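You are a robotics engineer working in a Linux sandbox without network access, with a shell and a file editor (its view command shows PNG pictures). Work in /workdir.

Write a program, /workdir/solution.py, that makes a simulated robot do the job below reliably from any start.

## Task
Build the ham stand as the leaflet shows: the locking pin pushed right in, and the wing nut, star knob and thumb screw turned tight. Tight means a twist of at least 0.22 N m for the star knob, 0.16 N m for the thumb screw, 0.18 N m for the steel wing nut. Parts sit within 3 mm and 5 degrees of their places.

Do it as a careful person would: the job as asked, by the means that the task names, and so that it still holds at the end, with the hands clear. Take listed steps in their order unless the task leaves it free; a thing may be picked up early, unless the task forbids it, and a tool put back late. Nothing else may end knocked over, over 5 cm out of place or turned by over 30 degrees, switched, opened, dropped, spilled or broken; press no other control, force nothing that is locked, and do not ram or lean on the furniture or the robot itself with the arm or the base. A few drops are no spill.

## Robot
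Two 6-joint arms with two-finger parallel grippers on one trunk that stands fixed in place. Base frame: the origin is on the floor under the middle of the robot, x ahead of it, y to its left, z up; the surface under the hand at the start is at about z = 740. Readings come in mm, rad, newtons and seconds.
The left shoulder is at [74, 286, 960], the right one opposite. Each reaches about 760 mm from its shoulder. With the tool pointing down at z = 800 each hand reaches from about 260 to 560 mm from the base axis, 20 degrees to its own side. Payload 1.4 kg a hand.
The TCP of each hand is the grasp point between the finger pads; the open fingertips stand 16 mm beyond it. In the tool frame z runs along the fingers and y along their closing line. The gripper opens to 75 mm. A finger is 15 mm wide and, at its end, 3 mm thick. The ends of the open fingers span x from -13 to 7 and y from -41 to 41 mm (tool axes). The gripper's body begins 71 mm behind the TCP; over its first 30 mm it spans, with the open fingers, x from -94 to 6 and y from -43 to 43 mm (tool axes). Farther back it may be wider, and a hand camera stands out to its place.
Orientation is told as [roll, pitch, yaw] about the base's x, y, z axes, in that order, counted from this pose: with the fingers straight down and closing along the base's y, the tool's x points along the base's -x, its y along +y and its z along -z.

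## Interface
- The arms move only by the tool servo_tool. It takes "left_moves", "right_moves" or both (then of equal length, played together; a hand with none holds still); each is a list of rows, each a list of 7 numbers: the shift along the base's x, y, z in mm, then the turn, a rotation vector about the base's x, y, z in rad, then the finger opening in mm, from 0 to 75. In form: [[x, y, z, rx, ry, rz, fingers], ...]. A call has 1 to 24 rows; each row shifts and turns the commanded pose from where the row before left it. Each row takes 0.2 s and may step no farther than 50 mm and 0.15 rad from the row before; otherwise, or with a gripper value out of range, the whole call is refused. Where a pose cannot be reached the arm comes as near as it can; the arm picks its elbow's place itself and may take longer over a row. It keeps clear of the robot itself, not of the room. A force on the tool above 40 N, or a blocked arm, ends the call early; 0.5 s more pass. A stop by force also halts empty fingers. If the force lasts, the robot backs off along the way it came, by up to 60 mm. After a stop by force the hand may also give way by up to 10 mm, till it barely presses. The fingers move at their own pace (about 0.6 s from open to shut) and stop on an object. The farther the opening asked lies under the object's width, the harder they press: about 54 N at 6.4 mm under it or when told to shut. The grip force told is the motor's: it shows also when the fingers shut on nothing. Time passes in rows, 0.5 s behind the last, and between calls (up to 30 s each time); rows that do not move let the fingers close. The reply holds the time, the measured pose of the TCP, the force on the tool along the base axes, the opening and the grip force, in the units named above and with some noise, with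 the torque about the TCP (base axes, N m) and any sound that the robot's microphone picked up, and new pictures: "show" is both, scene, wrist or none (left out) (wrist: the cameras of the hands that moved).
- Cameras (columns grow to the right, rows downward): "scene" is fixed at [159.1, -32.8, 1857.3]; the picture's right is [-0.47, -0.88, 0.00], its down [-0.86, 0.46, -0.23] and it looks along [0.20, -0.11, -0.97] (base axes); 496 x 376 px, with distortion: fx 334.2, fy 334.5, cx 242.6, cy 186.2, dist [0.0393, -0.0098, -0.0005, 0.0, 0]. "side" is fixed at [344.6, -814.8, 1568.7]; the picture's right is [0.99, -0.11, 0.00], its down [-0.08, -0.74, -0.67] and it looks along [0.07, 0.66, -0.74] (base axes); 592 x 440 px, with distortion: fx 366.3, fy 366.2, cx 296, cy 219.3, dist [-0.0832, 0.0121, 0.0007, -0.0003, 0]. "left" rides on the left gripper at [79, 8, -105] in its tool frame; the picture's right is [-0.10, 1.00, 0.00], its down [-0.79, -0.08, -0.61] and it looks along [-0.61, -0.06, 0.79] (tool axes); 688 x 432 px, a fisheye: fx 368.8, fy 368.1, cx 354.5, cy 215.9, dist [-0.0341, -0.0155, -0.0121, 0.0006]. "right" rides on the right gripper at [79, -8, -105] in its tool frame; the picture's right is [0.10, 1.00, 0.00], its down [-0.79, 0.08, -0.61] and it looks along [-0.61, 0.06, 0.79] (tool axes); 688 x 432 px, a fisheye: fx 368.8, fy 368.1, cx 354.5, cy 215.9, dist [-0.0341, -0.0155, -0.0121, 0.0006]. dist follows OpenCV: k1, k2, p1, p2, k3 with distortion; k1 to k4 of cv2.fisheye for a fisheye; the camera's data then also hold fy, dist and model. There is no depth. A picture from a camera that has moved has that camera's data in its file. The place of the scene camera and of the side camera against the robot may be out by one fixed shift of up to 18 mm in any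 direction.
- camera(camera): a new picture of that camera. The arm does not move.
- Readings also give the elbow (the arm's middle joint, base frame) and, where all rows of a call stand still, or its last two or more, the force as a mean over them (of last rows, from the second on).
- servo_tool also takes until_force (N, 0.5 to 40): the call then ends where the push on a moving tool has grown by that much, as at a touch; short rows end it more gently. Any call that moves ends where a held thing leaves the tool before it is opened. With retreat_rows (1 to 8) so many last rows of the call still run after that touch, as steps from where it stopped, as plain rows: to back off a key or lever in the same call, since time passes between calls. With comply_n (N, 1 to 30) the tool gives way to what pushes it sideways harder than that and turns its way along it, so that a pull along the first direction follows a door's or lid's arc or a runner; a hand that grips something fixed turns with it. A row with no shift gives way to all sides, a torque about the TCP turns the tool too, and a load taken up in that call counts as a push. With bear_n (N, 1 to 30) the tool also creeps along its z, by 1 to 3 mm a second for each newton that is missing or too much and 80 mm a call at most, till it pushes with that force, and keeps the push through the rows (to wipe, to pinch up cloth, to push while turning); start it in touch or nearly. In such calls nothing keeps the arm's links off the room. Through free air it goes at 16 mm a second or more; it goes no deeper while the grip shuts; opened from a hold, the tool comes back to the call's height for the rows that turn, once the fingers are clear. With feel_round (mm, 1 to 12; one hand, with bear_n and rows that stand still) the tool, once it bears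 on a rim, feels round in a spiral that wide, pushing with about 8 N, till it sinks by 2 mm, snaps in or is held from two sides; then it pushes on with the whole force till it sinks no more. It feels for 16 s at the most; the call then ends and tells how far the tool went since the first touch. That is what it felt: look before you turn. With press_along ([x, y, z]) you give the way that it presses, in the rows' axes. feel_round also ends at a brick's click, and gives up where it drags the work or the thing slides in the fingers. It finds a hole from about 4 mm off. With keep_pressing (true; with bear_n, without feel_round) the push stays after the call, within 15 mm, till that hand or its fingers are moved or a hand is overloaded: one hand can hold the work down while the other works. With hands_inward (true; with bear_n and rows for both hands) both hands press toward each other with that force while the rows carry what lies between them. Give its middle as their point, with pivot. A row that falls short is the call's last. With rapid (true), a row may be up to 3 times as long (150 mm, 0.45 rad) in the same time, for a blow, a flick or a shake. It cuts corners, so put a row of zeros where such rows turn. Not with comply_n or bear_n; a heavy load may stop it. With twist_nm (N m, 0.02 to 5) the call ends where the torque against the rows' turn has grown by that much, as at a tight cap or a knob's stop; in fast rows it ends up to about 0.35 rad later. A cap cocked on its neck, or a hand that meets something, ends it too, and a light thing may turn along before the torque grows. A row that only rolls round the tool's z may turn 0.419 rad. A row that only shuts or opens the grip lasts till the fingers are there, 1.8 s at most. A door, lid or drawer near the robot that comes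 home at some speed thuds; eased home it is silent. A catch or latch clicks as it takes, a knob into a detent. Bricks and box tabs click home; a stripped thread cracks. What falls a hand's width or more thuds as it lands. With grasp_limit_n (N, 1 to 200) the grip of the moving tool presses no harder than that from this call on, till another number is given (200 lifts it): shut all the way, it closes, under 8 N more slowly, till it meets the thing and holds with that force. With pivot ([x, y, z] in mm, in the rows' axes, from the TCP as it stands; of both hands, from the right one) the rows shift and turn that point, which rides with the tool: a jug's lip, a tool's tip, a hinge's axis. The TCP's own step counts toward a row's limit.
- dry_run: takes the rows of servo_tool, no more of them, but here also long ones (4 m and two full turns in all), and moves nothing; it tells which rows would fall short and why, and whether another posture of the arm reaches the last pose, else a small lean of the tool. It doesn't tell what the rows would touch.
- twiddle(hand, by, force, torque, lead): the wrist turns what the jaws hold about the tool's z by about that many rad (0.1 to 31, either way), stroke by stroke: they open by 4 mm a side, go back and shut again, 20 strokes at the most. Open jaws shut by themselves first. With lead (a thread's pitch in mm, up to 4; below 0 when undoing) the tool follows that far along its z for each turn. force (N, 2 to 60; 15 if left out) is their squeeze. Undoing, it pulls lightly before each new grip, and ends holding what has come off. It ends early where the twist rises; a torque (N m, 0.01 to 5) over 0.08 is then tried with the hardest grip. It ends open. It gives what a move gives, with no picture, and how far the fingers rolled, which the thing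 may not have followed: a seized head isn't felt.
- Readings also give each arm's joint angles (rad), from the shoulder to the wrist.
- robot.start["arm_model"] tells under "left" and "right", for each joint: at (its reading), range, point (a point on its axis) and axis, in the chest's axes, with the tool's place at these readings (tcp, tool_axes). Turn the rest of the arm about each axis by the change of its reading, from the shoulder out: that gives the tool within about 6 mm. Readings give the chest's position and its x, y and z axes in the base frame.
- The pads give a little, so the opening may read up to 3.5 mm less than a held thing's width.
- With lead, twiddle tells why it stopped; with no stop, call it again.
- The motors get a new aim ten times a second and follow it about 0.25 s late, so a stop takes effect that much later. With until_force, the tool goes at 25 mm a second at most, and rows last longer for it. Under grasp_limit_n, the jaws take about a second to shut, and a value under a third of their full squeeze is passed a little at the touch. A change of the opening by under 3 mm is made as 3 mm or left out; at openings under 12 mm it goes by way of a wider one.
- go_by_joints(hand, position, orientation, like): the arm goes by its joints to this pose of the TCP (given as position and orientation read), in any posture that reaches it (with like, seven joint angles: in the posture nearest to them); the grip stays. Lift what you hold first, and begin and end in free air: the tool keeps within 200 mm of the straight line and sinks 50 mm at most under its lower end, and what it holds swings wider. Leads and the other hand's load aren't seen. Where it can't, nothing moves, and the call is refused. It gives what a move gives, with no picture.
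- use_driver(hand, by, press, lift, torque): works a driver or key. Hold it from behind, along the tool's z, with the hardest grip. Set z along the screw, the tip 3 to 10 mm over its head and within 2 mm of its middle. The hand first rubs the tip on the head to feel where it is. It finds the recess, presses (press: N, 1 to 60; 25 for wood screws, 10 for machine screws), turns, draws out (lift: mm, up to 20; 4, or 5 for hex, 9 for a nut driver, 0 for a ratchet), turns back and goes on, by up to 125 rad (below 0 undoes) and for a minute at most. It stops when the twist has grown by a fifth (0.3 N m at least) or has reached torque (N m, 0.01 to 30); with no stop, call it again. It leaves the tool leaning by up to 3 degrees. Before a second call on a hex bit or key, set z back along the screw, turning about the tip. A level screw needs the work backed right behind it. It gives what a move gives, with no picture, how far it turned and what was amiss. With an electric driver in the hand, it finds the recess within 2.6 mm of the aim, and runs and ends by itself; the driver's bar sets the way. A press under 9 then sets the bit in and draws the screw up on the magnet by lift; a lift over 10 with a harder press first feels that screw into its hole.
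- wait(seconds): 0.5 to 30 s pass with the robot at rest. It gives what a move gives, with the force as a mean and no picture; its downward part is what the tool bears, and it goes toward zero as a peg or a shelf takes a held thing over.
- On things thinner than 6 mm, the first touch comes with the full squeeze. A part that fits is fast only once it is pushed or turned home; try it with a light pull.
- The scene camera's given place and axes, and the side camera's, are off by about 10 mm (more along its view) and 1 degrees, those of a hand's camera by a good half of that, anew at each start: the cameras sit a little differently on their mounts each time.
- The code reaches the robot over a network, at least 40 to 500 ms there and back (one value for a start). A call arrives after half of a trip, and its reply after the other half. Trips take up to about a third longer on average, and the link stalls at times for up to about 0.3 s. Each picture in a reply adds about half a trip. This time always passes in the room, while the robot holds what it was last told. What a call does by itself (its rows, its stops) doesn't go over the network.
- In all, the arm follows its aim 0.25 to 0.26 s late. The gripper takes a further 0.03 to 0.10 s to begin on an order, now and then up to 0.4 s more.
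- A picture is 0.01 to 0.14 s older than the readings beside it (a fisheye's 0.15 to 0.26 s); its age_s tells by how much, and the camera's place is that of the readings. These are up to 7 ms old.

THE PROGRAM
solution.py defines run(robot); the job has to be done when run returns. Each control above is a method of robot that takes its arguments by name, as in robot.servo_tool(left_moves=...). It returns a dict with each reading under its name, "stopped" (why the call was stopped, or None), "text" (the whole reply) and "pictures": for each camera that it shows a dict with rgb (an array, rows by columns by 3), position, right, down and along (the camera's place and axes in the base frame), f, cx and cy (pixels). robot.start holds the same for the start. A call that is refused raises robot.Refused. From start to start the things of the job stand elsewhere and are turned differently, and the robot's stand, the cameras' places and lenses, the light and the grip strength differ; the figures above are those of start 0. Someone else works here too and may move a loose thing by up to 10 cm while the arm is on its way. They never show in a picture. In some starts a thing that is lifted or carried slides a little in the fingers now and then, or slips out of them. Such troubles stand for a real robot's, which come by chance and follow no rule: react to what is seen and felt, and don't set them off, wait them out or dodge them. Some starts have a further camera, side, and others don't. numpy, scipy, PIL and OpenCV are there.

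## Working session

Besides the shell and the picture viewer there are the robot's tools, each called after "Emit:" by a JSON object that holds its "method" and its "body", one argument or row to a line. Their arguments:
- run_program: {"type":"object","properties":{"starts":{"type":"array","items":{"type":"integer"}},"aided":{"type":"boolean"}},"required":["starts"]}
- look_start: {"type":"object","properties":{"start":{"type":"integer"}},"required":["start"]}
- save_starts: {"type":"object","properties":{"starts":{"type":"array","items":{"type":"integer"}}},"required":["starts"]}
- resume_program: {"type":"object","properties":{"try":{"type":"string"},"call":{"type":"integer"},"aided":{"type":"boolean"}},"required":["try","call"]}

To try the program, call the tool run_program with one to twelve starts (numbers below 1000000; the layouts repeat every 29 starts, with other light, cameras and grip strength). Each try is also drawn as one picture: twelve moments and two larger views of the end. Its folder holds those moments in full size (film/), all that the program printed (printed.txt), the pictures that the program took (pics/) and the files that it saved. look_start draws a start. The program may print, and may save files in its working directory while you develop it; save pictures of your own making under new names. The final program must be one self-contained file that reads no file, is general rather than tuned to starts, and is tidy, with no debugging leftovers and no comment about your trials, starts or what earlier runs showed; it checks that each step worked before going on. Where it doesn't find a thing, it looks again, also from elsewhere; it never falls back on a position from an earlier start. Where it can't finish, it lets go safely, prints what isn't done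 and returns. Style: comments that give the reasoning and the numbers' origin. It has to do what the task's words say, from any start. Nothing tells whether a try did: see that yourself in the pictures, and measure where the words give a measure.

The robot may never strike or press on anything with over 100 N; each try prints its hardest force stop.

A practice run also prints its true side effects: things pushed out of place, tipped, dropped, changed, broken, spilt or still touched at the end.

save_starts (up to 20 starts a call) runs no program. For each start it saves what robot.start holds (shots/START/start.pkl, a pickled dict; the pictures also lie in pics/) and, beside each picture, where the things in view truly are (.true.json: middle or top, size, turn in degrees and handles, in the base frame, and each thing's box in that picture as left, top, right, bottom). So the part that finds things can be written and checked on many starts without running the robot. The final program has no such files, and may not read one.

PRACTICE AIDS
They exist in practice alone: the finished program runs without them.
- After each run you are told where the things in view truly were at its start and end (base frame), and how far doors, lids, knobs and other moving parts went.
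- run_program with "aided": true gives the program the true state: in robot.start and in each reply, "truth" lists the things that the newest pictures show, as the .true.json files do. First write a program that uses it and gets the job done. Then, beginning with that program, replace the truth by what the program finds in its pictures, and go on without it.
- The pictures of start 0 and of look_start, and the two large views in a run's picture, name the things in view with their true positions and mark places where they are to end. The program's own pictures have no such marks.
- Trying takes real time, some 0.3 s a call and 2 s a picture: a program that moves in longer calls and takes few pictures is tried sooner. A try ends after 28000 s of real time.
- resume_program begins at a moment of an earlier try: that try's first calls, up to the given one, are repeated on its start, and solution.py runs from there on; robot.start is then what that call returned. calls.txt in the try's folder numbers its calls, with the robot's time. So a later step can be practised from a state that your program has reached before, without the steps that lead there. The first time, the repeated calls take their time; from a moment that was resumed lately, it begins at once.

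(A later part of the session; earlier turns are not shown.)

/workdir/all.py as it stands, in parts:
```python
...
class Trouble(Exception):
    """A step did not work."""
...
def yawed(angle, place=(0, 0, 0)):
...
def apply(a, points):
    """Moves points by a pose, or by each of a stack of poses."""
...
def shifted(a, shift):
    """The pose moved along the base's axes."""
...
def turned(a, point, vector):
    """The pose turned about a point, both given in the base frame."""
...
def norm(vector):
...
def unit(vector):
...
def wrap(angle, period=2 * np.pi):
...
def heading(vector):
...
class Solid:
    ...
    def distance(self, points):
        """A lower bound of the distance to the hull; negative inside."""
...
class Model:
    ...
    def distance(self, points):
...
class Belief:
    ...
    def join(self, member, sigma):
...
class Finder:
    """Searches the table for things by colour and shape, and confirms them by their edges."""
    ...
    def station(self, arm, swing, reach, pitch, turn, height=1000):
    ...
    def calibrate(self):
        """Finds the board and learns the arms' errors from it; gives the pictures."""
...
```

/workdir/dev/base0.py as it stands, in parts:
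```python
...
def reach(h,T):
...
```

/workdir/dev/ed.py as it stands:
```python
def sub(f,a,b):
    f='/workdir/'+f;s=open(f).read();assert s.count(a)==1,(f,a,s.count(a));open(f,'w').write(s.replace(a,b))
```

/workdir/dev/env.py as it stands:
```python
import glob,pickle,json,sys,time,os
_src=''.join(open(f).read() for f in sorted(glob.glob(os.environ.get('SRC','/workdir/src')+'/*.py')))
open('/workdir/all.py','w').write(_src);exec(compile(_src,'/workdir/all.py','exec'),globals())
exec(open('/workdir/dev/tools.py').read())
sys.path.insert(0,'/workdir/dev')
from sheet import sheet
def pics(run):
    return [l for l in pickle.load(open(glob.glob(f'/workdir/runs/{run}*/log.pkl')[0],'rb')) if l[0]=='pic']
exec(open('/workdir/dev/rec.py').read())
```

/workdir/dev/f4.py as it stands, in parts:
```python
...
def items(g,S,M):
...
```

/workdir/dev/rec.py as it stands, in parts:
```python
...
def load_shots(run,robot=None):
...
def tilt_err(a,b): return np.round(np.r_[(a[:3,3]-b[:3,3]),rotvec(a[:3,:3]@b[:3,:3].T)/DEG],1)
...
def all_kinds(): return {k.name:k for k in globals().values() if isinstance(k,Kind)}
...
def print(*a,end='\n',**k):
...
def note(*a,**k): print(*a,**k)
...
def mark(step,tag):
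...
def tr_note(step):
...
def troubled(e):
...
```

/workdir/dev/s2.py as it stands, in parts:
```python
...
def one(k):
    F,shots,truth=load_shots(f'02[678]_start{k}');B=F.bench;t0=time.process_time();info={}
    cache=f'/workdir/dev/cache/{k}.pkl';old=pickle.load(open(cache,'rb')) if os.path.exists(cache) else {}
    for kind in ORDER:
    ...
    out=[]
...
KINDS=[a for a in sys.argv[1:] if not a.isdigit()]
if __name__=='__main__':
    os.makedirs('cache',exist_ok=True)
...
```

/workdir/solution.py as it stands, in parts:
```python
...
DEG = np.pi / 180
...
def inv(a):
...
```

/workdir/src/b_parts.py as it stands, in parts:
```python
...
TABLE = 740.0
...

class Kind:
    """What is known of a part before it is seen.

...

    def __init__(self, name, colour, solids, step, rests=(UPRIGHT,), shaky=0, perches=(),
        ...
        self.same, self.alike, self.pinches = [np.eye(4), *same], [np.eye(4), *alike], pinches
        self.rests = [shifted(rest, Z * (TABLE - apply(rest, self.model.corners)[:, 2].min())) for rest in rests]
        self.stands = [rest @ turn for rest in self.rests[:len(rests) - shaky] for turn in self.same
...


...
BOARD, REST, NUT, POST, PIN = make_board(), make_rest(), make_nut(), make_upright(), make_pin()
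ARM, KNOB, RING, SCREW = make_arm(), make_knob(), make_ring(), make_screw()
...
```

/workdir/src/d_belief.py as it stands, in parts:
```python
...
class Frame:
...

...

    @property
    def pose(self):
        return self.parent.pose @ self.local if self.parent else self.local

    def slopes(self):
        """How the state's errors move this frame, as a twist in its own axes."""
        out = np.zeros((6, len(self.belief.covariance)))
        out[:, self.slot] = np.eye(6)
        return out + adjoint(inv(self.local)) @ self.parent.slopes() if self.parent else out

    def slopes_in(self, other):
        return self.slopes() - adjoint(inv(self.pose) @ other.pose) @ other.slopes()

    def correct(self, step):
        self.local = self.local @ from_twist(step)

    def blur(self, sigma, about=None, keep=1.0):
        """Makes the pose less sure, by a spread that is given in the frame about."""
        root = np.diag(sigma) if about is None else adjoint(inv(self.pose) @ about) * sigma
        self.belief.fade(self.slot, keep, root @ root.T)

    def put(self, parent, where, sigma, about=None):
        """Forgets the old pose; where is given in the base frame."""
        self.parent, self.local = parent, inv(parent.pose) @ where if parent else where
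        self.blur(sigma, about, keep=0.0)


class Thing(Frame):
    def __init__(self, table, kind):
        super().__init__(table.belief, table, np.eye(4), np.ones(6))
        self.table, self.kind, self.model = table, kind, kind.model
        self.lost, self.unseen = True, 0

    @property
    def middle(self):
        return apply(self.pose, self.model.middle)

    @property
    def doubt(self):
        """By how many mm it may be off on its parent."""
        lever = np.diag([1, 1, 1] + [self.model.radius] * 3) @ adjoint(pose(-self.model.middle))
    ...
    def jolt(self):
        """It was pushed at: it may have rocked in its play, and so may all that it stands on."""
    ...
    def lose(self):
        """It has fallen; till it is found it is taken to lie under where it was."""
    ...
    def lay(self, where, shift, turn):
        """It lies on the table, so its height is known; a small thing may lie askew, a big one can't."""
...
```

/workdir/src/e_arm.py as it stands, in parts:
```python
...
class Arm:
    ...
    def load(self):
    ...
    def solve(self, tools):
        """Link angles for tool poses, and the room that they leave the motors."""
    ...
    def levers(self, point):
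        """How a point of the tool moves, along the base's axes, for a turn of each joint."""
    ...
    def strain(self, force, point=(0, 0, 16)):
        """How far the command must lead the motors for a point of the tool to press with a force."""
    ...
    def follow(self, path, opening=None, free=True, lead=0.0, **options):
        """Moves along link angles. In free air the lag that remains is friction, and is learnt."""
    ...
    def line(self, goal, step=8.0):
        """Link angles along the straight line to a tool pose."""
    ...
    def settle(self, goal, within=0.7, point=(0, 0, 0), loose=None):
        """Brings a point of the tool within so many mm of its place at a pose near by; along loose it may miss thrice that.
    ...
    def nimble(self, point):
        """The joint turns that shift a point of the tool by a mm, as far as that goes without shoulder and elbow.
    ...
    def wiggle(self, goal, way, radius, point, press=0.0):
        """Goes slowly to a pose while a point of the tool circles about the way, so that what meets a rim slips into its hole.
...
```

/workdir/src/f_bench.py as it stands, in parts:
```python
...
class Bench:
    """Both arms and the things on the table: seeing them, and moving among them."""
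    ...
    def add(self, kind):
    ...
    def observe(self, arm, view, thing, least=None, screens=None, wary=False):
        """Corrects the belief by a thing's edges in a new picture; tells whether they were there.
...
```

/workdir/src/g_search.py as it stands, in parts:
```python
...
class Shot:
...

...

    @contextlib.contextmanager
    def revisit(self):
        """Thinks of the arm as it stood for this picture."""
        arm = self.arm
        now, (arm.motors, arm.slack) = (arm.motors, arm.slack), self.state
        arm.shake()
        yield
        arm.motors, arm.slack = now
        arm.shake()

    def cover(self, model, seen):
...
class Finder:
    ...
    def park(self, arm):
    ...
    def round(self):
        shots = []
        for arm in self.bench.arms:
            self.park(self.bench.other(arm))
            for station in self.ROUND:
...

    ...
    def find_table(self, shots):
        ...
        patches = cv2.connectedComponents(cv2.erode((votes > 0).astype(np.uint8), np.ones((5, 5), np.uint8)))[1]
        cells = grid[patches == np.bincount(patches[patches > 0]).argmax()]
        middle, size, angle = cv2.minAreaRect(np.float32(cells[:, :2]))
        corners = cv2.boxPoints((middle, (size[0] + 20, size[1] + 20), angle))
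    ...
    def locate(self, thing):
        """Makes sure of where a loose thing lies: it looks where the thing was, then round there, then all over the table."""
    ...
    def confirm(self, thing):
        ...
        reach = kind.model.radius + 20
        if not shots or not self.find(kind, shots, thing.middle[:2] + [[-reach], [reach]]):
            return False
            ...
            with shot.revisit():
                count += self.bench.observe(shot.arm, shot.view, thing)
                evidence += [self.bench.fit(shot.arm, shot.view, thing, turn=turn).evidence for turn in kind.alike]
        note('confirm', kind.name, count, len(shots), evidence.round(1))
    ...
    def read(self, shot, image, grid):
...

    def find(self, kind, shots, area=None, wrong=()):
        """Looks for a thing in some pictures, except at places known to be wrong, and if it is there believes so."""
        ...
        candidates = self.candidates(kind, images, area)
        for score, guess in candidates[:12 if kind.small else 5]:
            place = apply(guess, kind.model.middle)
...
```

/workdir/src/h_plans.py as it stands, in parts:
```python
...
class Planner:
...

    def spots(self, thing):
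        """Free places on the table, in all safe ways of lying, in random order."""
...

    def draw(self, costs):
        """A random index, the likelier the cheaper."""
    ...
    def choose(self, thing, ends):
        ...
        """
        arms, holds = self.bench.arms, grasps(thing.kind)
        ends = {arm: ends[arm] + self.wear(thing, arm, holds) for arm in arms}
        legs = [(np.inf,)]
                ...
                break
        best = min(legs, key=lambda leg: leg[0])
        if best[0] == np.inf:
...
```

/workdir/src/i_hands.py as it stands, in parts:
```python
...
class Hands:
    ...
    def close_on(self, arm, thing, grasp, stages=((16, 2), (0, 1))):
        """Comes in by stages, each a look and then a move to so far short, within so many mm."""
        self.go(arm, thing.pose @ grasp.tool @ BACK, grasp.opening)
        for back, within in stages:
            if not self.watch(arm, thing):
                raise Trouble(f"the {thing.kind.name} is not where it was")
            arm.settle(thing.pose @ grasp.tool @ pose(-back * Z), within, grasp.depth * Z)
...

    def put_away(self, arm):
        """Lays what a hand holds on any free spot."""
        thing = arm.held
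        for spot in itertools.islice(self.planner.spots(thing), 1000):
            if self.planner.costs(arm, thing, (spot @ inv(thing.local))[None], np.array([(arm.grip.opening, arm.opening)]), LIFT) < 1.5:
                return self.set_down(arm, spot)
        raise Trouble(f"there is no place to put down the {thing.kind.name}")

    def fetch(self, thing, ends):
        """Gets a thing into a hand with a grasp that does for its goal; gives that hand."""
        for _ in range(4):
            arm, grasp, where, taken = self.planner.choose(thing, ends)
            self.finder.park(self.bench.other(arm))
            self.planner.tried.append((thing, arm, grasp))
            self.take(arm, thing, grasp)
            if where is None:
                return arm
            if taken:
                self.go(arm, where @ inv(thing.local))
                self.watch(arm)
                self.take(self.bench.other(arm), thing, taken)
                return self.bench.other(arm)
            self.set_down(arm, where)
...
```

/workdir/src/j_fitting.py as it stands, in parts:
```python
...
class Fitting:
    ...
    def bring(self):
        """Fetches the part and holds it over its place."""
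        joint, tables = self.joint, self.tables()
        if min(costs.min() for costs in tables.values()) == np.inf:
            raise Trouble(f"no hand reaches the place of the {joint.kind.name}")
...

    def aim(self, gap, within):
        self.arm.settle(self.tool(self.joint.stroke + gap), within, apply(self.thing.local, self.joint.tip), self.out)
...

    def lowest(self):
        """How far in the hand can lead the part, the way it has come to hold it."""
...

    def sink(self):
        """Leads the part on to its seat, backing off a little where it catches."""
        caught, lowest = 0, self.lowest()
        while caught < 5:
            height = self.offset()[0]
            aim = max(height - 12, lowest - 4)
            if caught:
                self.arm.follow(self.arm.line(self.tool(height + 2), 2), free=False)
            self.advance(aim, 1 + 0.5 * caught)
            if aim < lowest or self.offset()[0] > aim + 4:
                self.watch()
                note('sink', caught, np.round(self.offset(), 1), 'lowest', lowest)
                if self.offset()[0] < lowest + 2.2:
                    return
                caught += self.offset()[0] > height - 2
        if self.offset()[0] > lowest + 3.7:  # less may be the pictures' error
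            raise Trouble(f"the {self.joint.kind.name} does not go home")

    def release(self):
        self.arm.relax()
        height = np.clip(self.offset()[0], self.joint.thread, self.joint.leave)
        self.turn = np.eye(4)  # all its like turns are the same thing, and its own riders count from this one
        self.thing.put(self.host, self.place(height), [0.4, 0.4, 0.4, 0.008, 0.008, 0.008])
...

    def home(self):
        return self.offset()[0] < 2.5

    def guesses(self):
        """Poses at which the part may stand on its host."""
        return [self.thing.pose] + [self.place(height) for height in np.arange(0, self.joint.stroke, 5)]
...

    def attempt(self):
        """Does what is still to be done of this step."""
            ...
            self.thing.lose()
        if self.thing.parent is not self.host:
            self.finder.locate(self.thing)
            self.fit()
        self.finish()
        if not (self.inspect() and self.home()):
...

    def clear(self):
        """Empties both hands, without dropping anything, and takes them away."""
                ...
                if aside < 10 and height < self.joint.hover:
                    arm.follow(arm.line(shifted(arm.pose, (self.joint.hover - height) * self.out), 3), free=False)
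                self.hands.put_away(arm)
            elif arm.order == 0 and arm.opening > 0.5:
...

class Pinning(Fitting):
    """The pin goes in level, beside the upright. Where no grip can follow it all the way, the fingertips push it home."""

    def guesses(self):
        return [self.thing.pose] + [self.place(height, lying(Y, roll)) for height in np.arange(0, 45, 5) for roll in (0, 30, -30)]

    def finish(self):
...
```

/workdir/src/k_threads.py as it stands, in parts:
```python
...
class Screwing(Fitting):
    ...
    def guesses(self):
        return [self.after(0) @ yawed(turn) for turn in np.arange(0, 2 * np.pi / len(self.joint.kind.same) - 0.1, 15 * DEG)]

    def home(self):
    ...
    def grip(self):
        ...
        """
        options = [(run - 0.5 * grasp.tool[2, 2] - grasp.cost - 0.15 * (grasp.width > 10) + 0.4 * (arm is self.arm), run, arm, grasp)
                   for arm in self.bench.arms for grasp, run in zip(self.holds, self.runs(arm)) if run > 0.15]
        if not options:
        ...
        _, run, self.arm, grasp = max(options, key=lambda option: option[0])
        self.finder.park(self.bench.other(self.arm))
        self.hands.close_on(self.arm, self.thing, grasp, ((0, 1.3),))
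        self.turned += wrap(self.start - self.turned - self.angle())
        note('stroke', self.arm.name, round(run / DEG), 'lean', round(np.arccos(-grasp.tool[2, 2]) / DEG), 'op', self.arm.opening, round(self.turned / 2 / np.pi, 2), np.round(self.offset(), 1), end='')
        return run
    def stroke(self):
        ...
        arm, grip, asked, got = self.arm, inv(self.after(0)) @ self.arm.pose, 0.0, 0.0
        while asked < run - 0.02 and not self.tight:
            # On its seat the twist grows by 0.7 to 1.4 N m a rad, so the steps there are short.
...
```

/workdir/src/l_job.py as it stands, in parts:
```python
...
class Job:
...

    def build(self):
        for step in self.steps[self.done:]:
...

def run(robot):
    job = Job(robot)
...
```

```bash
cd /workdir; python - <<'E'
import sys;sys.path.insert(0,'/workdir/dev')
from ed import sub
sub('src/g_search.py','''        cells = grid[patches == np.bincount(patches[patches > 0]).argmax()]
''','''        sizes = np.bincount(patches[patches > 0])  # board and leaflet may cut the green in two
        cells = grid[sizes[patches] > 0.1 * sizes.max()]
''')
E
cd dev; cat > w16.py <<'E'
from env import *
from multiprocessing import Pool
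def one(k):
    F,shots,truth=load_shots(f'02[678]_start{k}');B=F.bench
    P=B.top.points[B.top.points[:,2]==0][:,:2]
    ins=[B.top.distance(np.array([*t['centre'][:2],800.])) for n,t in truth.items() if 'leaflet' not in n and 'table' not in n]
    return f'{k} {P.round().astype(int).tolist()} worst {max(ins):.0f}'
with Pool(2) as p:
    for s in p.imap(one,range(29)): print(s,flush=True)
E
export OMP_NUM_THREADS=1; time python w16.py
```

```text
0 [[215, 522], [254, -757], [945, -736], [906, 543]] worst -47
1 [[304, 617], [343, -657], [1041, -636], [1001, 639]] worst -50
2 [[199, 566], [208, -706], [895, -701], [886, 571]] worst -35
3 [[191, -702], [884, -708], [896, 563], [202, 569]] worst -97
4 [[258, 575], [324, -694], [1023, -657], [956, 612]] worst -62
5 [[221, -662], [915, -691], [967, 582], [273, 610]] worst -64
6 [[165, 670], [192, -600], [880, -586], [853, 685]] worst -76
7 [[242, -702], [926, -702], [926, 558], [242, 558]] worst -59
8 [[166, -756], [843, -780], [888, 494], [211, 518]] worst -50
9 [[192, -605], [878, -610], [887, 658], [201, 663]] worst -10
10 [[274, -770], [968, -790], [1004, 495], [310, 515]] worst -69
11 [[274, 662], [284, -608], [983, -603], [973, 667]] worst -49
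12 [[185, 613], [195, -658], [887, -652], [878, 619]] worst -48
13 [[223, 622], [263, -652], [957, -630], [918, 644]] worst -58
14 [[271, -710], [975, -726], [1005, 545], [300, 561]] worst -45
15 [[278, 566], [297, -712], [992, -702], [973, 576]] worst -83
16 [[212, 614], [249, -650], [940, -630], [903, 634]] worst -80
17 [[221, -659], [917, -678], [952, 593], [256, 613]] worst -64
18 [[227, -763], [917, -780], [949, 494], [259, 511]] worst -100
19 [[146, -758], [830, -758], [830, 518], [146, 518]] worst -36
20 [[231, -661], [918, -671], [936, 598], [249, 607]] worst -49
21 [[200, 573], [258, -700], [944, -669], [886, 604]] worst -65
22 [[242, -662], [934, -662], [934, 614], [242, 614]] worst -30
23 [[186, -606], [878, -606], [878, 654], [186, 654]] worst -59
24 [[177, -756], [872, -770], [898, 504], [203, 518]] worst -68
25 [[184, -716], [878, -722], [889, 556], [195, 562]] worst -68
26 [[180, -804], [873, -817], [896, 452], [203, 464]] worst -49
27 [[242, 518], [242, -750], [934, -750], [934, 518]] worst -28
28 [[242, -654], [934, -654], [934, 622], [242, 622]] worst -25
real	0m13.011s
user	0m21.230s
sys	0m1.328s
```

```bash
cd /workdir/dev; export OMP_NUM_THREADS=1; (python s2.py "thumb screw" "wing nut" "hoof ring" "locking pin" "star knob" "spiked rest" upright "wooden arm" holder 8 19 28 > s2b.txt 2>&1 &) ; sleep 8; cd /workdir; cat > /tmp/e3.py <<'E'
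import sys;sys.path.insert(0,'/workdir/dev')
from ed import sub
def cut(f,a,b,new):
    s=open('/workdir/'+f).read();i=s.index(a);j=s.index(b,i) if b else len(s);open('/workdir/'+f,'w').write(s[:i]+new+s[j:])
sub('src/d_belief.py','''    def put(self, parent''','''    @contextlib.contextmanager
    def suppose(self, parent, local):
        """Thinks of it for a while as being somewhere else."""
        was, (self.parent, self.local) = (self.parent, self.local), (parent, local)
        try:
            yield
        finally:
            self.parent, self.local = was

    def put(self, parent''')
# --- search: the believed pose is a candidate too
G='src/g_search.py'
sub(G,"def find(self, kind, shots, area=None, wrong=()):","def find(self, kind, shots, area=None, wrong=(), believed=()):")
sub(G,"""        for score, guess in candidates[:12 if kind.small else 5]:""","""        for score, guess in [(max(candidates[0][0], 0.05), where) for where in believed] + candidates[:12 if kind.small else 5]:""")
sub(G,"self.find(kind, shots, thing.middle[:2] + [[-reach], [reach]]):","self.find(kind, shots, thing.middle[:2] + [[-reach], [reach]], believed=[thing.pose]):")
# --- plans
P='src/h_plans.py'
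cut(P,'    def spots(self','    def draw(','''    def spots(self, thing, ways=None):
        """Free places on the near half of the table, in random order, for all safe ways of lying or for these."""
        bench, kind, ways = self.bench, thing.kind, ways or thing.kind.stands
        for _ in range(20000):
            rest = ways[self.rng.integers(len(ways))]
            place = self.rng.uniform((200, -480, 0), (500, 450, 0))
            where = yawed(self.rng.uniform(0, 2 * np.pi), place) @ shifted(rest, -apply(rest, kind.model.middle) * (1, 1, 0))
            skin = apply(where, kind.skin)
            if bench.top.distance(skin).max() < -40 and all(
                    other.model.distance(apply(inv(other.pose), skin)).min() > 25
                    for other in bench.things.values() if other is not thing):
                yield where

    def pickings(self, thing):
        """Grasps with the least skew that gets hold of a thing where it lies, and each able arm's costs of them."""
        for skew in np.array([0, 12, 24, 36]) * DEG:
            holds = grasps(thing.kind, skew) if skew else grasps(thing.kind)
            costs = {arm: self.table(arm, thing, holds, [thing.pose], LIFT)[0] for arm in self.bench.arms}
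            costs = {arm: row + self.wear(thing, arm, holds) for arm, row in costs.items() if row.min() < np.inf}
            if costs:
                break
        return holds, costs

''')
cut(P,'''        arms, holds = self.bench.arms, grasps(thing.kind)
        ends =''','''        best = min(legs''','''        arms, holds, (firsts, starts) = self.bench.arms, grasps(thing.kind), self.pickings(thing)
        ends, legs, skew = {arm: ends[arm] + self.wear(thing, arm, holds) for arm in arms}, [(np.inf,)], firsts[0].skew
        for arm in () if skew else starts:
            total = starts[arm] + ends[arm] - self.wear(thing, arm, holds)
            legs.append((total.min(), arm, holds[total.argmin()], None, None))
        for count, spot in enumerate(itertools.islice(self.spots(thing), 300 if starts else 0)):
            # A second grip costs 3; the longer the search, the less it asks.
            if min(leg[0] for leg in legs) < 4 + count / 25:
                break
            for arm, costs in starts.items():
                taker = self.bench.other(arm)
                if not skew and ends[taker].min() < np.inf:
                    i, j = self.draw(costs), self.draw(ends[taker])
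                    cost, where = self.meeting(thing, arm, holds[i], holds[j])
                    legs.append((3.5 + (costs[i] + cost + ends[taker][j]) / 2, arm, holds[i], where, holds[j]))
                if skew and spot[2, :3] @ thing.pose[2, :3] < 0.99 and thing.kind.stands_as(thing.pose):
                    continue  # a skewed grip is too loose to turn the part over
                total = costs + self.table(arm, thing, firsts, [spot], LIFT, costs < np.inf)[0]
                if total.min() < np.inf:
                    rest = min((ends[hand] + self.table(hand, thing, holds, [spot], LIFT, ends[hand] < np.inf)[0]).min()
                               for hand in arms)
                    # If no grip leads on from there, the part is at least brought within good reach.
                    rest = min(rest, 22 + norm(spot[:2, 3] - (330, 0)) / 100)
                    legs.append((3 + (total.min() + rest) / 2, arm, firsts[total.argmin()], spot, None))
''')
sub(P,"and thing.kind.stands_as(thing.pose):","and not askew:")
sub(P,'''        for arm in () if skew else starts:''','''        askew = all(stand[2, :3] @ thing.pose[2, :3] < 0.99 for stand in thing.kind.stands)
        for arm in () if skew else starts:''')
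# --- hands
H='src/i_hands.py'
sub(H,'''            if not self.watch(arm, thing):
                raise''','''            # Steel on steel shows badly, but a part on its host is where the host is.
            if not self.watch(arm, thing) and (not isinstance(thing.parent, Thing) or thing.parent.unseen):
                raise''')
cut(H,'    def put_away(','    def fetch(','''    def put_away(self, arm):
        """Lays what a hand holds on any free spot: as it lies safely, or else as the grip allows."""
        thing = arm.held
        anyhow = [on_table(thing.model, pose(turn=turn)) for turn in Rotation.random(200, self.bench.rng).as_matrix()]
        for ways in (None, anyhow):
            spots = np.array(list(itertools.islice(self.planner.spots(thing, ways), 1000)))
            costs = self.planner.costs(arm, thing, spots @ inv(thing.local), np.tile((arm.grip.opening, arm.opening), (len(spots), 1)), LIFT)
            if costs.min() < np.inf:
                self.set_down(arm, spots[costs.argmin()])
                return thing.lose() if ways else None
        raise Trouble(f"there is no place to put down the {thing.kind.name}")

    def bring_near(self, thing):
        """Lays a thing where it is easy to take."""
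        self.finder.locate(thing)
        holds, costs = self.planner.pickings(thing)
        if costs:
            arm = min(costs, key=lambda arm: costs[arm].min())
            self.take(arm, thing, holds[costs[arm].argmin()])
            self.put_away(arm)

''')
sub(H,'''            self.finder.park(self.bench.other(arm))
            self.planner.tried.append((thing, arm, grasp))
''','')
sub(H,'''        self.go(arm, thing.pose @ grasp.tool @ BACK, grasp.opening)
''','''        if not self.bench.other(arm).held:
            self.finder.park(self.bench.other(arm))
        self.planner.tried.append((thing, arm, grasp))
        self.go(arm, thing.pose @ grasp.tool @ BACK, grasp.opening)
''')
sub('src/b_parts.py',"self.rests = [shifted(rest, Z * (TABLE - apply(rest, self.model.corners)[:, 2].min())) for rest in rests]","self.rests = [on_table(self.model, rest) for rest in rests]")
sub('src/b_parts.py',"class Kind:",'''def on_table(model, where):
    return shifted(where, Z * (TABLE - apply(where, model.corners)[:, 2].min()))


class Kind:''')
# --- fitting
F='src/j_fitting.py'
cut(F,'    def aim(self','    def lowest(','''    @property
    def tip(self):
        return apply(self.thing.local, self.joint.tip)

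    def aim(self, gap, within, aside=0):
        self.arm.settle(shifted(self.tool(self.joint.stroke + gap), aside * np.ones(3)), within, self.tip, self.out)

    def slide(self, distance):
        """Moves the part straight out by so many mm, or in."""
        self.arm.follow(self.arm.line(shifted(self.arm.pose, distance * self.out), 1.5), free=False)

    def probe(self, radius, sweep):
        """Sets the part's tip on its host and feels about in circles, going across by sweep where the wrist alone can't."""
        arm, stroke, along = self.arm, self.joint.stroke, np.outer(self.out, self.out)
        ease = (np.eye(3) - along) @ arm.levers(self.tip) @ arm.nimble(self.tip).T @ (np.eye(3) - along)
        aside = sweep / 2 * np.linalg.eigh(ease + along)[1][:, 0]
        arm.follow(arm.line(shifted(self.tool(stroke + 4), aside), 1))  # all joints take up the way in, and show their friction
        self.aim(3, 0.8, aside)
        note('  aimed', np.round(self.offset(), 1))
        arm.follow(arm.line(shifted(self.tool(stroke - 1), aside), 1), free=False)
        note('  touch', np.round(self.offset(), 1))
        # The arm is soft: 5 mm too far press with 1 to 2 N.
        arm.wiggle(shifted(self.tool(stroke - 1), -aside), -self.out, radius, self.tip, 5)
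        note('  felt', np.round(self.offset(), 1))
        self.host.jolt()

    def enter(self):
        """Gets the part's tip onto its host."""
        for attempt, sweep in enumerate((0, 5, -5, 0, 7, -7, 0, 9, -9)):
            self.aim(8, 2)
            if not sweep:
                self.call_helper()
            self.watch()
            if self.host.unseen > 3:
                raise Trouble(f"the {self.joint.host.name} is not where it was")
            self.probe(2 + 0.2 * attempt, sweep)
            for _ in range(2):
                self.slide(-5)
                self.watch()
                height, aside = self.offset()
                depth = self.joint.stroke - height
                note('enter', attempt, round(depth, 1), round(aside, 1), tr_note(self))
                if depth > max(aside, 3) and aside < 4.5:
                    return
                if depth < 2 or aside > 4.5:
                    break
            self.slide(depth + 8)
        raise Trouble(f"the {self.joint.kind.name} does not go on")

''')
cut(F,'    def sink(self','    def release(','''    def sink(self):
        """Leads the part on to its seat, backing off a little where it catches."""
        caught, lowest = 0, self.lowest()
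        # In the grip the pictures may be some mm out, and the last quarter of the way it goes by itself.
        enough = lowest + max(3.7, (self.joint.stroke - lowest) / 4)
        while caught < (2 if self.offset()[0] < enough else 5):
            height = self.offset()[0]
            aim = max(height - 12, lowest - 4)
            if caught:
                self.slide(2)
            self.arm.wiggle(self.tool(aim), -self.out, 1 + 0.5 * caught, self.tip)
            self.host.jolt()
            if aim < lowest or self.offset()[0] > aim + 4:
                self.watch()
                note('sink', caught, np.round(self.offset(), 1), 'lowest', lowest, tr_note(self))
                if self.offset()[0] < lowest + 2.2:
                    return
                caught += self.offset()[0] > height - 2
        if self.offset()[0] > enough:
            raise Trouble(f"the {self.joint.kind.name} does not go home")

''')
sub(F,'''                    count += self.bench.observe(shot.arm, shot.view, thing)
''','''                    count += self.bench.observe(shot.arm, shot.view, thing, 0.2 if thing.kind is NUT else None)
''')
cut(F,'    def attempt(self','    def clear(','''    def stands(self):
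        """Whether the part is on its host at all."""
        if self.thing.parent is self.host and not self.inspect():
            self.thing.lose()
        return self.thing.parent is self.host

    def check(self):
        return self.stands() and self.home()

    def attempt(self):
        """Does what is still to be done of this step."""
        if not self.stands():
            self.fit()
        self.finish()
        if not self.check():
            raise Trouble(f"the {self.joint.kind.name} is not home")

''')
sub(F,'''        joint, tables = self.joint, self.tables()
''','''        if self.thing.parent is not self.host:
            self.finder.locate(self.thing)
        joint, tables = self.joint, self.tables()
''')
sub(F,'''                    arm.follow(arm.line(shifted(arm.pose, (self.joint.hover - height) * self.out), 3), free=False)
''','''                    arm.follow(arm.line(shifted(arm.pose, (self.joint.hover - height) * self.out), 2), free=False)
''')
sub(F,'''    def guesses(self):
        return [self.thing.pose] + [self.place(height, lying''','''    def swung(self, angle):
        """The board's pose with its socket drawn aside; it turns about its far feet."""
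        return turned(self.host.pose, apply(self.host.pose, self.PIVOT), angle * Z)

    def handle(self, angle):
        """The cost, the arm and the grasp of swinging the stand by its upright, taken low so that it does not tip."""
        post, planner = self.bench.things[POST], self.hands.planner
        holds = [grasp for grasp in grasps(POST) if grasp.depth == 5 and apply(grasp.tool, 5 * Z)[2] < 70]
        costs = {arm: planner.wear(post, arm, holds) for arm in self.bench.arms}
        loose = [other for other in self.bench.things.values() if other.parent is self.bench.table and other is not self.host]
        for where in [self.swung(share * angle) for share in np.linspace(0, 1.1, 4)]:
            skin = apply(where, BOARD.skin)
            if self.bench.top.distance(skin).max() > 0 or any(
                    other.model.distance(apply(inv(other.pose), skin)).min() < 3 for other in loose):
                return np.inf, None, None
            with self.host.suppose(None, where):
                for arm, row in costs.items():
                    row += planner.table(arm, post, holds, [post.pose], 0 * Z, row < np.inf)[0] / 4
        arm = min(costs, key=lambda arm: costs[arm].min())
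        return costs[arm].min(), arm, holds[costs[arm].argmin()]

    def swing(self, angle):
        cost, arm, grasp = self.handle(angle)
        if cost == np.inf:
            raise Trouble("the stand can't be turned")
        self.hands.close_on(arm, self.bench.things[POST], grasp)
        pivot, start, got, force = apply(self.host.pose, self.PIVOT), arm.pose, 0.0, 2.5
        # The stand slides under 3 to 4 N; the push grows until it does.
        while (angle - got) * np.sign(angle) > 0.015 and force < 10:
            step, before = np.clip(angle - got, -0.07, 0.07), got
            way = np.sign(angle) * unit(np.cross(Z, arm.pose[:3, 3] - pivot))
            stopped = arm.follow(arm.line(turned(start, pivot, (got + step) * Z), 2.5), free=False, lead=arm.strain(force * way, 5 * Z))
            got = wrap(heading(arm.pose[:3, 3] - pivot) - heading(start[:3, 3] - pivot))
            force += 10 if stopped else (got - before) / step < 0.5
            note('  swing', round(got / DEG, 1), force, arm.force, tilt_err(arm.pose, turned(start, pivot, got * Z)))
        self.host.lay(self.swung(got), 4, 0.03)
        self.angle += got
        self.hands.let_go(arm)
        self.finder.locate(self.host)

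    def bring(self):
        """Where no hand gets at the cross hole well, the stand is first turned a little."""
        options = []
        for angle in np.array([0, 8, -8, 14, -14, 20, -20, 27, -27, 34, -34, 42, -42]) * DEG:
            cost = bool(angle) * 1.5 + abs(angle) * 2.5
            if cost < min(options, default=(np.inf,))[0] - 1 and (not angle or self.handle(angle)[0] < np.inf):
                with self.host.suppose(None, self.swung(angle)):
                    options.append((cost + min(costs.min() for costs in self.tables().values()), abs(angle), angle))
        note('swing options', [(round(c, 1), round(a / DEG)) for c, _, a in options])
        if min(options)[2]:
            self.swing(min(options)[2])
        super().bring()

    def attempt(self):
        super().attempt()
        if abs(self.angle) > 0.1:
            self.swing(-self.angle)

    def guesses(self):
        return [self.thing.pose] + [self.place(height, lying''')
sub(F,'''push it home."""
''','''push it home."""

    PIVOT = np.array([-180, 0, 0])
    angle = 0.0  # how far the stand has been swung
''')
# --- threads
K='src/k_threads.py'
sub(K,'''        return [self.after(0) @ yawed(turn) for turn in np.arange(0, 2 * np.pi / len(self.joint.kind.same) - 0.1, 15 * DEG)]
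''','''        half = np.pi / len(self.joint.kind.same)
        return [self.after(0) @ yawed(turn) for turn in np.arange(-half, half - 0.1, 15 * DEG)]

    def stands(self):
        return super().stands() if self.turned < 2 * np.pi else self.inspect() or True  # a turn on, it can't fall off

    def check(self):
        """The count of turns tells that it is tight on its seat and not jammed on its way; else the pictures must."""
        return self.tight and (self.turned > self.LENGTH - 1 or super().check())
''')
sub(K,'''    def home(self):
        return self.tight and (self.turned > self.LENGTH - 1 or super().home())

''','')
sub(K,'''        self.finder.park(self.bench.other(self.arm))
        self.hands.close_on(self.arm, self.thing, grasp, ((0, 1.3),))
''','''        self.hands.close_on(self.arm, self.thing, grasp, ((0, 1.3),))
        self.hands.planner.tried.pop()  # only grips that have failed are shunned
''')
sub(K,'''        options = [(run - 0.5 * grasp.tool[2, 2] - grasp.cost - 0.15''','''        options = [(run - 0.5 * grasp.tool[2, 2] - cost - 0.15''')
sub(K,'''                   for arm in self.bench.arms for grasp, run in zip(self.holds, self.runs(arm)) if run > 0.15]''','''                   for arm in self.bench.arms
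                   for grasp, run, cost in zip(self.holds, self.runs(arm), self.hands.planner.wear(self.thing, arm, self.holds)) if run > 0.15]''')
sub(K,'''        while asked < run - 0.02''','''        # The grip as it has come out must leave room to draw back, too.
        turns = np.arange(0.15, run, 0.05)
        run = turns[arm.solve(np.array([self.after(turn) @ grip @ BACK for turn in turns]))[1] < 0.01].min(initial=run)
        while asked < run - 0.02''')
# --- job
cut('src/l_job.py','    def build(self','def run(robot','''    def prepare(self):
        """Brings near what would be out of reach behind the stand by the time it is needed."""
        for index, step in enumerate(self.steps):
            def ease():
                holds, costs = self.hands.planner.pickings(step.thing)
                return min((row.min() + 10 * holds[0].skew for row in costs.values()), default=np.inf)
            if not step.thing.lost:
                with contextlib.ExitStack() as stand:
                    for earlier in self.steps[:index]:
                        stand.enter_context(earlier.thing.suppose(earlier.host, earlier.joint.seat))
                    later = ease()
                note('prepare', step.thing.kind.name, round(later, 1))
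                if later > 3 and later > ease() + 1.5:
                    self.hands.bring_near(step.thing)

    def recover(self, step):
        """Whatever went wrong may also have moved the stand or the part's host."""
        step.clear()
        self.finder.locate(self.bench.things[BOARD])
        for earlier in self.steps:
            if earlier.thing is step.host and step.host.kind is RING:
                earlier.done = earlier.check()

    def build(self):
        failed = None
        for _ in range(40):
            step = next((step for step in self.steps if not step.done), None)
            try:
                if failed:
                    self.recover(failed)
                    failed = None
                elif step:
                    mark(step, 'begin')
                    step.attempt()
                    step.done = True
                else:
                    return
            except Trouble as trouble:
                troubled(trouble)
                failed, step.failures = step, step.failures + 1
                if step.failures > PATIENCE:
                    raise
                print(f"Trying again: {trouble}.")

    def leave(self):
        for step in ([step for step in self.steps if not step.done] + self.steps)[:1] * 3:
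            with contextlib.suppress(Trouble):
                return step.clear()


''')
E
python /tmp/e3.py; sed -n '/^class Job/,$p' src/l_job.py | head -20
```

```text
class Job:
    def __init__(self, robot):
        self.bench = Bench(robot)
        self.finder = Finder(self.bench)
        self.hands, self.steps, self.done = Hands(self.finder), [], 0

    def survey(self):
        self.finder.survey(self.finder.calibrate())
        self.steps = [way(self.hands, joint) for way, joint in STEPS]

    def prepare(self):
        """Brings near what would be out of reach behind the stand by the time it is needed."""
        for index, step in enumerate(self.steps):
            def ease():
                holds, costs = self.hands.planner.pickings(step.thing)
                return min((row.min() + 10 * holds[0].skew for row in costs.values()), default=np.inf)
            if not step.thing.lost:
                with contextlib.ExitStack() as stand:
                    for earlier in self.steps[:index]:
                        stand.enter_context(earlier.thing.suppose(earlier.host, earlier.joint.seat))
```

```bash
cd /workdir; cat > /tmp/e4.py <<'E'
import sys;sys.path.insert(0,'/workdir/dev')
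from ed import sub
def cut(f,a,b,new):
    s=open('/workdir/'+f).read();i=s.index(a);j=s.index(b,i) if b else len(s);open('/workdir/'+f,'w').write(s[:i]+new+s[j:])
cut('src/l_job.py','class Job',None,'''class Job:
    TRIES = 7

    def __init__(self, robot):
        self.bench = Bench(robot)
        self.finder = Finder(self.bench)
        self.hands, self.done = Hands(self.finder), 0
        self.steps = {joint.kind: way(self.hands, joint) for way, joint in STEPS}

    def clear(self):
        """Empties both hands, without dropping anything, and takes them away."""
        for arm in sorted(self.bench.arms, key=lambda arm: bool(arm.held)):
            if arm.held:
                self.steps[arm.held.kind].withdraw(arm)
                self.hands.put_away(arm)
            elif arm.order == 0 and arm.opening > 0.5 and arm.grip:
                self.hands.let_go(arm)
            self.finder.park(arm)

    def persist(self, action):
        """Tries an action till it works. Whatever went wrong may also have moved the stand or lifted the ring out."""
        for attempt in range(self.TRIES):
            try:
                if attempt:
                    self.clear()
                    if not self.bench.things[BOARD].lost:
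                        self.finder.locate(self.bench.things[BOARD])
                    if STEPS[self.done % len(STEPS)][1].host is RING:
                        self.steps[RING].attempt()
                return action()
            except (Trouble, ValueError, self.bench.left.robot.Refused) as error:
                troubled(error)
                print(f"A step has failed: {error}.")
        raise Trouble(f"{self.TRIES} attempts in a row have failed")

    def prepare(self):
        """Brings near what would be hard to reach behind the stand by the time it is needed."""
        def effort(thing):
            holds, costs = self.hands.planner.pickings(thing)
            return min((row.min() + 10 * holds[0].skew for row in costs.values()), default=np.inf)

        steps = list(self.steps.values())
        for index, step in enumerate(steps):
            if not step.thing.lost:
                with contextlib.ExitStack() as stand:
                    for earlier in steps[:index]:
                        stand.enter_context(earlier.thing.suppose(earlier.host, earlier.joint.seat))
                    later = effort(step.thing)
                note('prepare', step.thing.kind.name, round(later, 1))
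                if later > 3 and later > effort(step.thing) + 1.5:
                    self.hands.bring_near(step.thing)

    def survey(self):
        self.persist(lambda: self.finder.survey(self.finder.calibrate()))
        self.persist(self.prepare)

    def build(self):
        for step in list(self.steps.values())[self.done:]:
            mark(step, 'begin')
            self.persist(step.attempt)
            self.done += 1
        self.persist(self.steps[RING].attempt)  # it only stands in its hole, and the screw's strokes have pulled at it

    def leave(self):
        for _ in range(3):
            with contextlib.suppress(Trouble):
                return self.clear()


def run(robot):
    job = Job(robot)
    try:
        job.survey()
        job.build()
    except Trouble as trouble:
        undone = [joint.kind.name for _, joint in STEPS[job.done:]] or [RING.name]
        print(f"Giving up: {trouble}. Not in place: {', '.join(undone)}.")
    finally:
        job.leave()
''')
F='src/j_fitting.py'
cut(F,'    def clear(','class Pinning','''    def withdraw(self, arm):
        """Draws the part off its host, if it is partly on."""
        height, aside = self.offset()
        if aside < 10 and height < self.joint.hover:
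            self.arm = arm
            self.slide(self.joint.hover - height)


''')
sub(F,'''        if not self.stands():
            self.fit()
        self.finish()
''','''        if self.check():
            return
        if not self.stands():
            self.fit()
        self.finish()
''')
E
python /tmp/e4.py; cat dev/s2b.txt; cat > dev/p1.py <<'E'
# offline: prepare and swing choices on the surveyed layouts
from env import *
from multiprocessing import Pool
import io
def scene(k):
    F,shots,truth=load_shots(f'02[678]_start{k}');B=F.bench
    old=pickle.load(open(f'/workdir/dev/cache/{k}.pkl','rb'));K=all_kinds()
    for n,w in old.items(): B.add(K[n]).lay(w,3,.1)
    B.floor=TABLE-1
    for a in B.arms: a.motors=F.station(a,-22,220,10,0,1020);a.held=None;a.grip=None
    J=object.__new__(Job);J.bench,J.finder,J.hands,J.done=B,F,Hands(F),0;J.steps={j.kind:w(J.hands,j) for w,j in STEPS}
    return J
class Stop(Exception): pass
def one(k):
    global note
    J=scene(k);out=[];t0=time.process_time()
    note=lambda *a,**k: out.append(' '.join(map(str,a)).replace('prepare ','').replace('np.float64',''))
    J.hands.bring_near=lambda t: out.append('NEAR')
    J.prepare();t1=time.process_time()
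    for kind in (REST,NUT,POST): s=J.steps[kind];s.thing.parent,s.thing.local=s.host,s.joint.seat
    s=J.steps[PIN]
    def stop(*a): raise Stop
    J.finder.locate=stop;s.swing=lambda a: (out.append(f'SWING {a/DEG:.0f} {s.handle(a)[0]:.1f} {s.handle(a)[1].name}'),stop())
    try: s.bring()
    except Stop: pass
    return f'{k} {t1-t0:.0f}s {time.process_time()-t1:.0f}s '+' | '.join(o[-14:] if i<8 and len(o)<20 else o for i,o in enumerate(out))
if __name__=='__main__':
  with Pool(2) as p:
    for s in p.imap(one,[int(a) for a in sys.argv[1:]] or range(29)): print(s,flush=True)
E
sleep 100; cat dev/s2b.txt; cd dev; export OMP_NUM_THREADS=1; time python p1.py
```

```text
8 66s [ 192.  750.    0. 2000.] ok 0.53 0.39 | ok 0.58 0.43 | ok 0.41 0.31 | ok 0.70 0.29 | ok 0.74 0.30 | ok 0.43 0.21 | ok 0.56 0.41 | ok 0.79 0.33 | ok 0.69 0.22
19 70s [ 146.  758.    0. 2000.] ok 0.51 0.32 | ok 0.71 0.43 | ok 0.38 0.25 | ok 0.68 0.29 | ok 0.73 0.20 | ok 0.32 0.24 | ok 0.57 0.39 | ok 0.74 0.24 | ok 0.59 0.13
28 62s [ 242.  654.    0. 2000.] ok 0.47 0.42 | ok 0.68 0.26 | ok 0.59 0.32 | ok 0.76 0.27 | ok 0.73 0.23 | ok 0.37 0.25 | ok 0.73 0.16 | ok 0.79 0.27 | ok 0.72 0.19
0 9s 3s 
1 10s 3s 
2 1s 16s NG 14 0.8 left
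3 8s 22s NG 14 0.9 left
4 20s 3s 
5 25s 4s NEAR
6 7s 15s NEAR | NG 14 0.8 left
7 1s 23s 
8 1s 5s 
9 1s 19s NG 14 0.8 left
10 3s 3s 
11 1s 4s 
12 1s 4s 
13 34s 4s 
14 1s 3s 
15 1s 12s G 20 0.8 right
16 1s 10s 
17 1s 4s 
18 2s 15s NEAR
19 82s 8s NEAR | ING 8 0.8 left
20 1s 23s NG 8 0.9 right
21 1s 3s 
22 1s 14s 
23 1s 17s NG 8 0.8 right
24 2s 3s 
25 1s 14s 
26 1s 20s G 14 0.9 right
27 2s 4s NEAR
28 2s 7s 
prepare spiked rest 1.4
prepare wing nut 1.2
prepare upright 0.3
prepare locking pin 0.7
prepare wooden arm 0.9
prepare star knob 0.5
prepare hoof ring 0.8
prepare thumb screw 1.1
swing options [(np.float64(1.7), 0)]
prepare spiked rest 1.1
prepare wing nut 1.2
prepare upright 0.3
prepare locking pin 0.7
prepare wooden arm 4.6
prepare star knob 0.5
prepare hoof ring 0.8
prepare thumb screw 1.5
swing options [(np.float64(6.0), 0), (np.float64(4.1), 8), (np.float64(12.4), -8), (np.float64(4.0), 14), (np.float64(13.6), -14), (np.float64(inf), -20)]
prepare spiked rest 1.5
prepare wing nut 1.2
prepare upright 0.3
prepare locking pin 0.7
prepare wooden arm 0.9
prepare star knob 0.5
prepare hoof ring 0.8
prepare thumb screw inf
swing options [(np.float64(1.8), 0)]
prepare spiked rest 1.2
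prepare wing nut 1.2
prepare upright 0.4
prepare locking pin 0.7
prepare wooden arm 0.8
prepare star knob 0.5
prepare hoof ring 0.8
prepare thumb screw 1.1
swing options [(np.float64(9.7), 0), (np.float64(11.3), 8), (np.float64(inf), -8), (np.float64(11.5), 14), (np.float64(inf), -14), (np.float64(11.8), 20)]
prepare spiked rest 1.1
prepare wing nut 1.3
prepare upright 1.7
prepare locking pin 0.6
prepare wooden arm 0.8
prepare star knob 0.6
prepare hoof ring 0.8
prepare thumb screw inf
swing options [(np.float64(1.8), 0)]
prepare spiked rest 1.2
prepare wing nut 1.3
prepare upright 0.4
prepare locking pin 0.7
prepare wooden arm 0.8
prepare star knob 0.5
prepare hoof ring 0.8
prepare thumb screw 1.3
swing options [(np.float64(1.9), 0)]
prepare spiked rest 1.4
prepare wing nut 1.2
prepare upright 0.3
prepare locking pin 0.8
prepare wooden arm 0.9
prepare star knob 0.5
prepare hoof ring 0.9
prepare thumb screw 1.1
swing options [(np.float64(1.9), 0)]
prepare spiked rest 1.2
prepare wing nut 1.4
prepare upright 0.3
prepare locking pin 0.7
prepare wooden arm 1.0
prepare star knob 0.5
prepare hoof ring 0.8
prepare thumb screw 1.1
swing options [(np.float64(inf), 0), (np.float64(inf), 8), (np.float64(inf), 14), (np.float64(11.9), 20)]
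prepare spiked rest 1.3
prepare wing nut 1.2
prepare upright 0.3
prepare locking pin 0.7
prepare wooden arm 1.0
prepare star knob 0.6
prepare hoof ring 0.8
prepare thumb screw 1.3
swing options [(np.float64(3.0), 0), (np.float64(3.7), 8), (np.float64(inf), -8)]
prepare spiked rest 1.1
prepare wing nut 1.2
prepare upright 0.3
prepare locking pin 0.7
prepare wooden arm 3.9
prepare star knob 0.5
prepare hoof ring 0.8
prepare thumb screw 1.3
swing options [(np.float64(1.8), 0)]
prepare spiked rest 1.2
prepare wing nut 1.3
prepare upright 0.3
prepare locking pin inf
prepare wooden arm 0.8
prepare star knob 0.5
prepare hoof ring 0.8
prepare thumb screw 0.8
swing options [(np.float64(inf), 0), (np.float64(11.6), 8)]
prepare spiked rest 1.1
prepare wing nut 1.3
prepare upright 0.3
prepare locking pin 0.7
prepare wooden arm 0.8
prepare star knob 0.5
prepare hoof ring 0.8
prepare thumb screw 2.5
swing options [(np.float64(6.0), 0), (np.float64(4.3), 8), (np.float64(12.4), -8), (np.float64(4.0), 14), (np.float64(13.7), -14), (np.float64(inf), -20)]
prepare spiked rest 1.4
prepare wing nut 1.2
prepare upright 0.3
prepare locking pin 0.7
prepare wooden arm 0.8
prepare star knob 0.5
prepare hoof ring 0.8
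prepare thumb screw 0.9
swing options [(np.float64(1.9), 0)]
prepare spiked rest 1.4
prepare wing nut 1.3
prepare upright 0.3
prepare locking pin 0.7
prepare wooden arm 0.8
prepare star knob 0.6
prepare hoof ring 0.8
prepare thumb screw 1.3
swing options [(np.float64(10.2), 0), (np.float64(8.1), 8), (np.float64(inf), -8), (np.float64(4.7), 14), (np.float64(inf), -14)]
prepare spiked rest 1.4
prepare wing nut 1.3
prepare upright 0.4
prepare locking pin 0.7
prepare wooden arm 1.0
prepare star knob 0.5
prepare hoof ring 0.8
prepare thumb screw 7.7
swing options [(np.float64(1.8), 0)]
prepare spiked rest 1.1
prepare wing nut 4.6
prepare upright 0.3
prepare locking pin 0.7
prepare wooden arm 0.8
prepare star knob 0.5
prepare hoof ring 0.8
prepare thumb screw 1.2
swing options [(np.float64(10.6), 0), (np.float64(3.5), 8), (np.float64(12.7), -8), (np.float64(2.8), 14)]
prepare spiked rest 1.1
prepare wing nut 1.3
prepare upright 0.3
prepare locking pin 0.8
prepare wooden arm 1.2
prepare star knob 0.5
prepare hoof ring 0.8
prepare thumb screw 1.7
swing options [(np.float64(9.8), 0)]
prepare spiked rest 1.1
prepare wing nut 1.3
prepare upright 0.3
prepare locking pin 0.7
prepare wooden arm 0.8
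prepare star knob 0.5
prepare hoof ring 0.8
prepare thumb screw 0.9
swing options [(np.float64(10.6), 0), (np.float64(7.0), 8), (np.float64(inf), -8), (np.float64(3.1), 14), (np.float64(inf), -14)]
prepare spiked rest 1.4
prepare wing nut 1.2
prepare upright 0.3
prepare locking pin 0.7
prepare wooden arm 0.8
prepare star knob 0.6
prepare hoof ring 0.8
prepare thumb screw 1.1
swing options [(np.float64(1.7), 0)]
prepare spiked rest 1.3
prepare wing nut 1.2
prepare upright inf
prepare locking pin 0.7
prepare wooden arm 0.9
prepare star knob 0.5
prepare hoof ring 0.8
prepare thumb screw 1.2
swing options [(np.float64(2.1), 0)]
prepare spiked rest 1.2
prepare wing nut 1.3
prepare upright 0.3
prepare locking pin 0.7
prepare wooden arm 0.9
prepare star knob 0.5
prepare hoof ring 0.8
prepare thumb screw 9.7
swing options [(np.float64(3.4), 0), (np.float64(3.8), 8), (np.float64(7.6), -8), (np.float64(3.9), 14), (np.float64(inf), -14), (np.float64(12.6), -20)]
prepare spiked rest 1.4
prepare wing nut 1.2
prepare upright 0.3
prepare locking pin 0.7
prepare wooden arm 0.8
prepare star knob 0.5
prepare hoof ring 0.8
prepare thumb screw 4.9
swing options [(np.float64(5.5), 0), (np.float64(3.7), 8), (np.float64(7.9), -8), (np.float64(3.9), 14), (np.float64(12.1), -14), (np.float64(4.1), 20)]
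prepare spiked rest 1.4
prepare wing nut 1.3
prepare upright 1.2
prepare locking pin 0.6
prepare wooden arm 1.2
prepare star knob 0.5
prepare hoof ring 0.8
prepare thumb screw 0.6
swing options [(np.float64(2.0), 0)]
prepare spiked rest 1.1
prepare wing nut 1.2
prepare upright 0.3
prepare locking pin 0.7
prepare wooden arm 1.2
prepare star knob 0.5
prepare hoof ring 0.8
prepare thumb screw 1.1
swing options [(np.float64(9.5), 0), (np.float64(11.3), 8), (np.float64(12.5), -8), (np.float64(inf), -20)]
prepare spiked rest 1.4
prepare wing nut 1.3
prepare upright 0.3
prepare locking pin 0.7
prepare wooden arm 0.8
prepare star knob 0.5
prepare hoof ring 0.8
prepare thumb screw 1.3
swing options [(np.float64(inf), 0), (np.float64(11.5), 8), (np.float64(11.6), 14), (np.float64(11.8), 20), (np.float64(12.1), 27)]
prepare spiked rest 1.2
prepare wing nut 1.3
prepare upright 0.6
prepare locking pin 0.8
prepare wooden arm 0.8
prepare star knob 0.5
prepare hoof ring 0.8
prepare thumb screw 0.9
swing options [(np.float64(2.7), 0)]
prepare spiked rest 1.1
prepare wing nut 1.2
prepare upright 0.4
prepare locking pin 0.7
prepare wooden arm 0.8
prepare star knob 0.5
prepare hoof ring 0.8
prepare thumb screw 1.1
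swing options [(np.float64(3.3), 0), (np.float64(3.8), 8), (np.float64(inf), -8), (np.float64(12.5), -14)]
prepare spiked rest 1.4
prepare wing nut 1.3
prepare upright 0.3
prepare locking pin 0.7
prepare wooden arm 0.8
prepare star knob 0.5
prepare hoof ring 0.8
prepare thumb screw 7.9
swing options [(np.float64(2.5), 0)]
prepare spiked rest 1.4
prepare wing nut 4.8
prepare upright 0.4
prepare locking pin 0.8
prepare wooden arm 1.4
prepare star knob 0.5
prepare hoof ring 0.8
prepare thumb screw 2.7
swing options [(np.float64(10.9), 0), (np.float64(inf), -8)]
real	4m34.135s
user	8m43.753s
sys	0m7.137s
```

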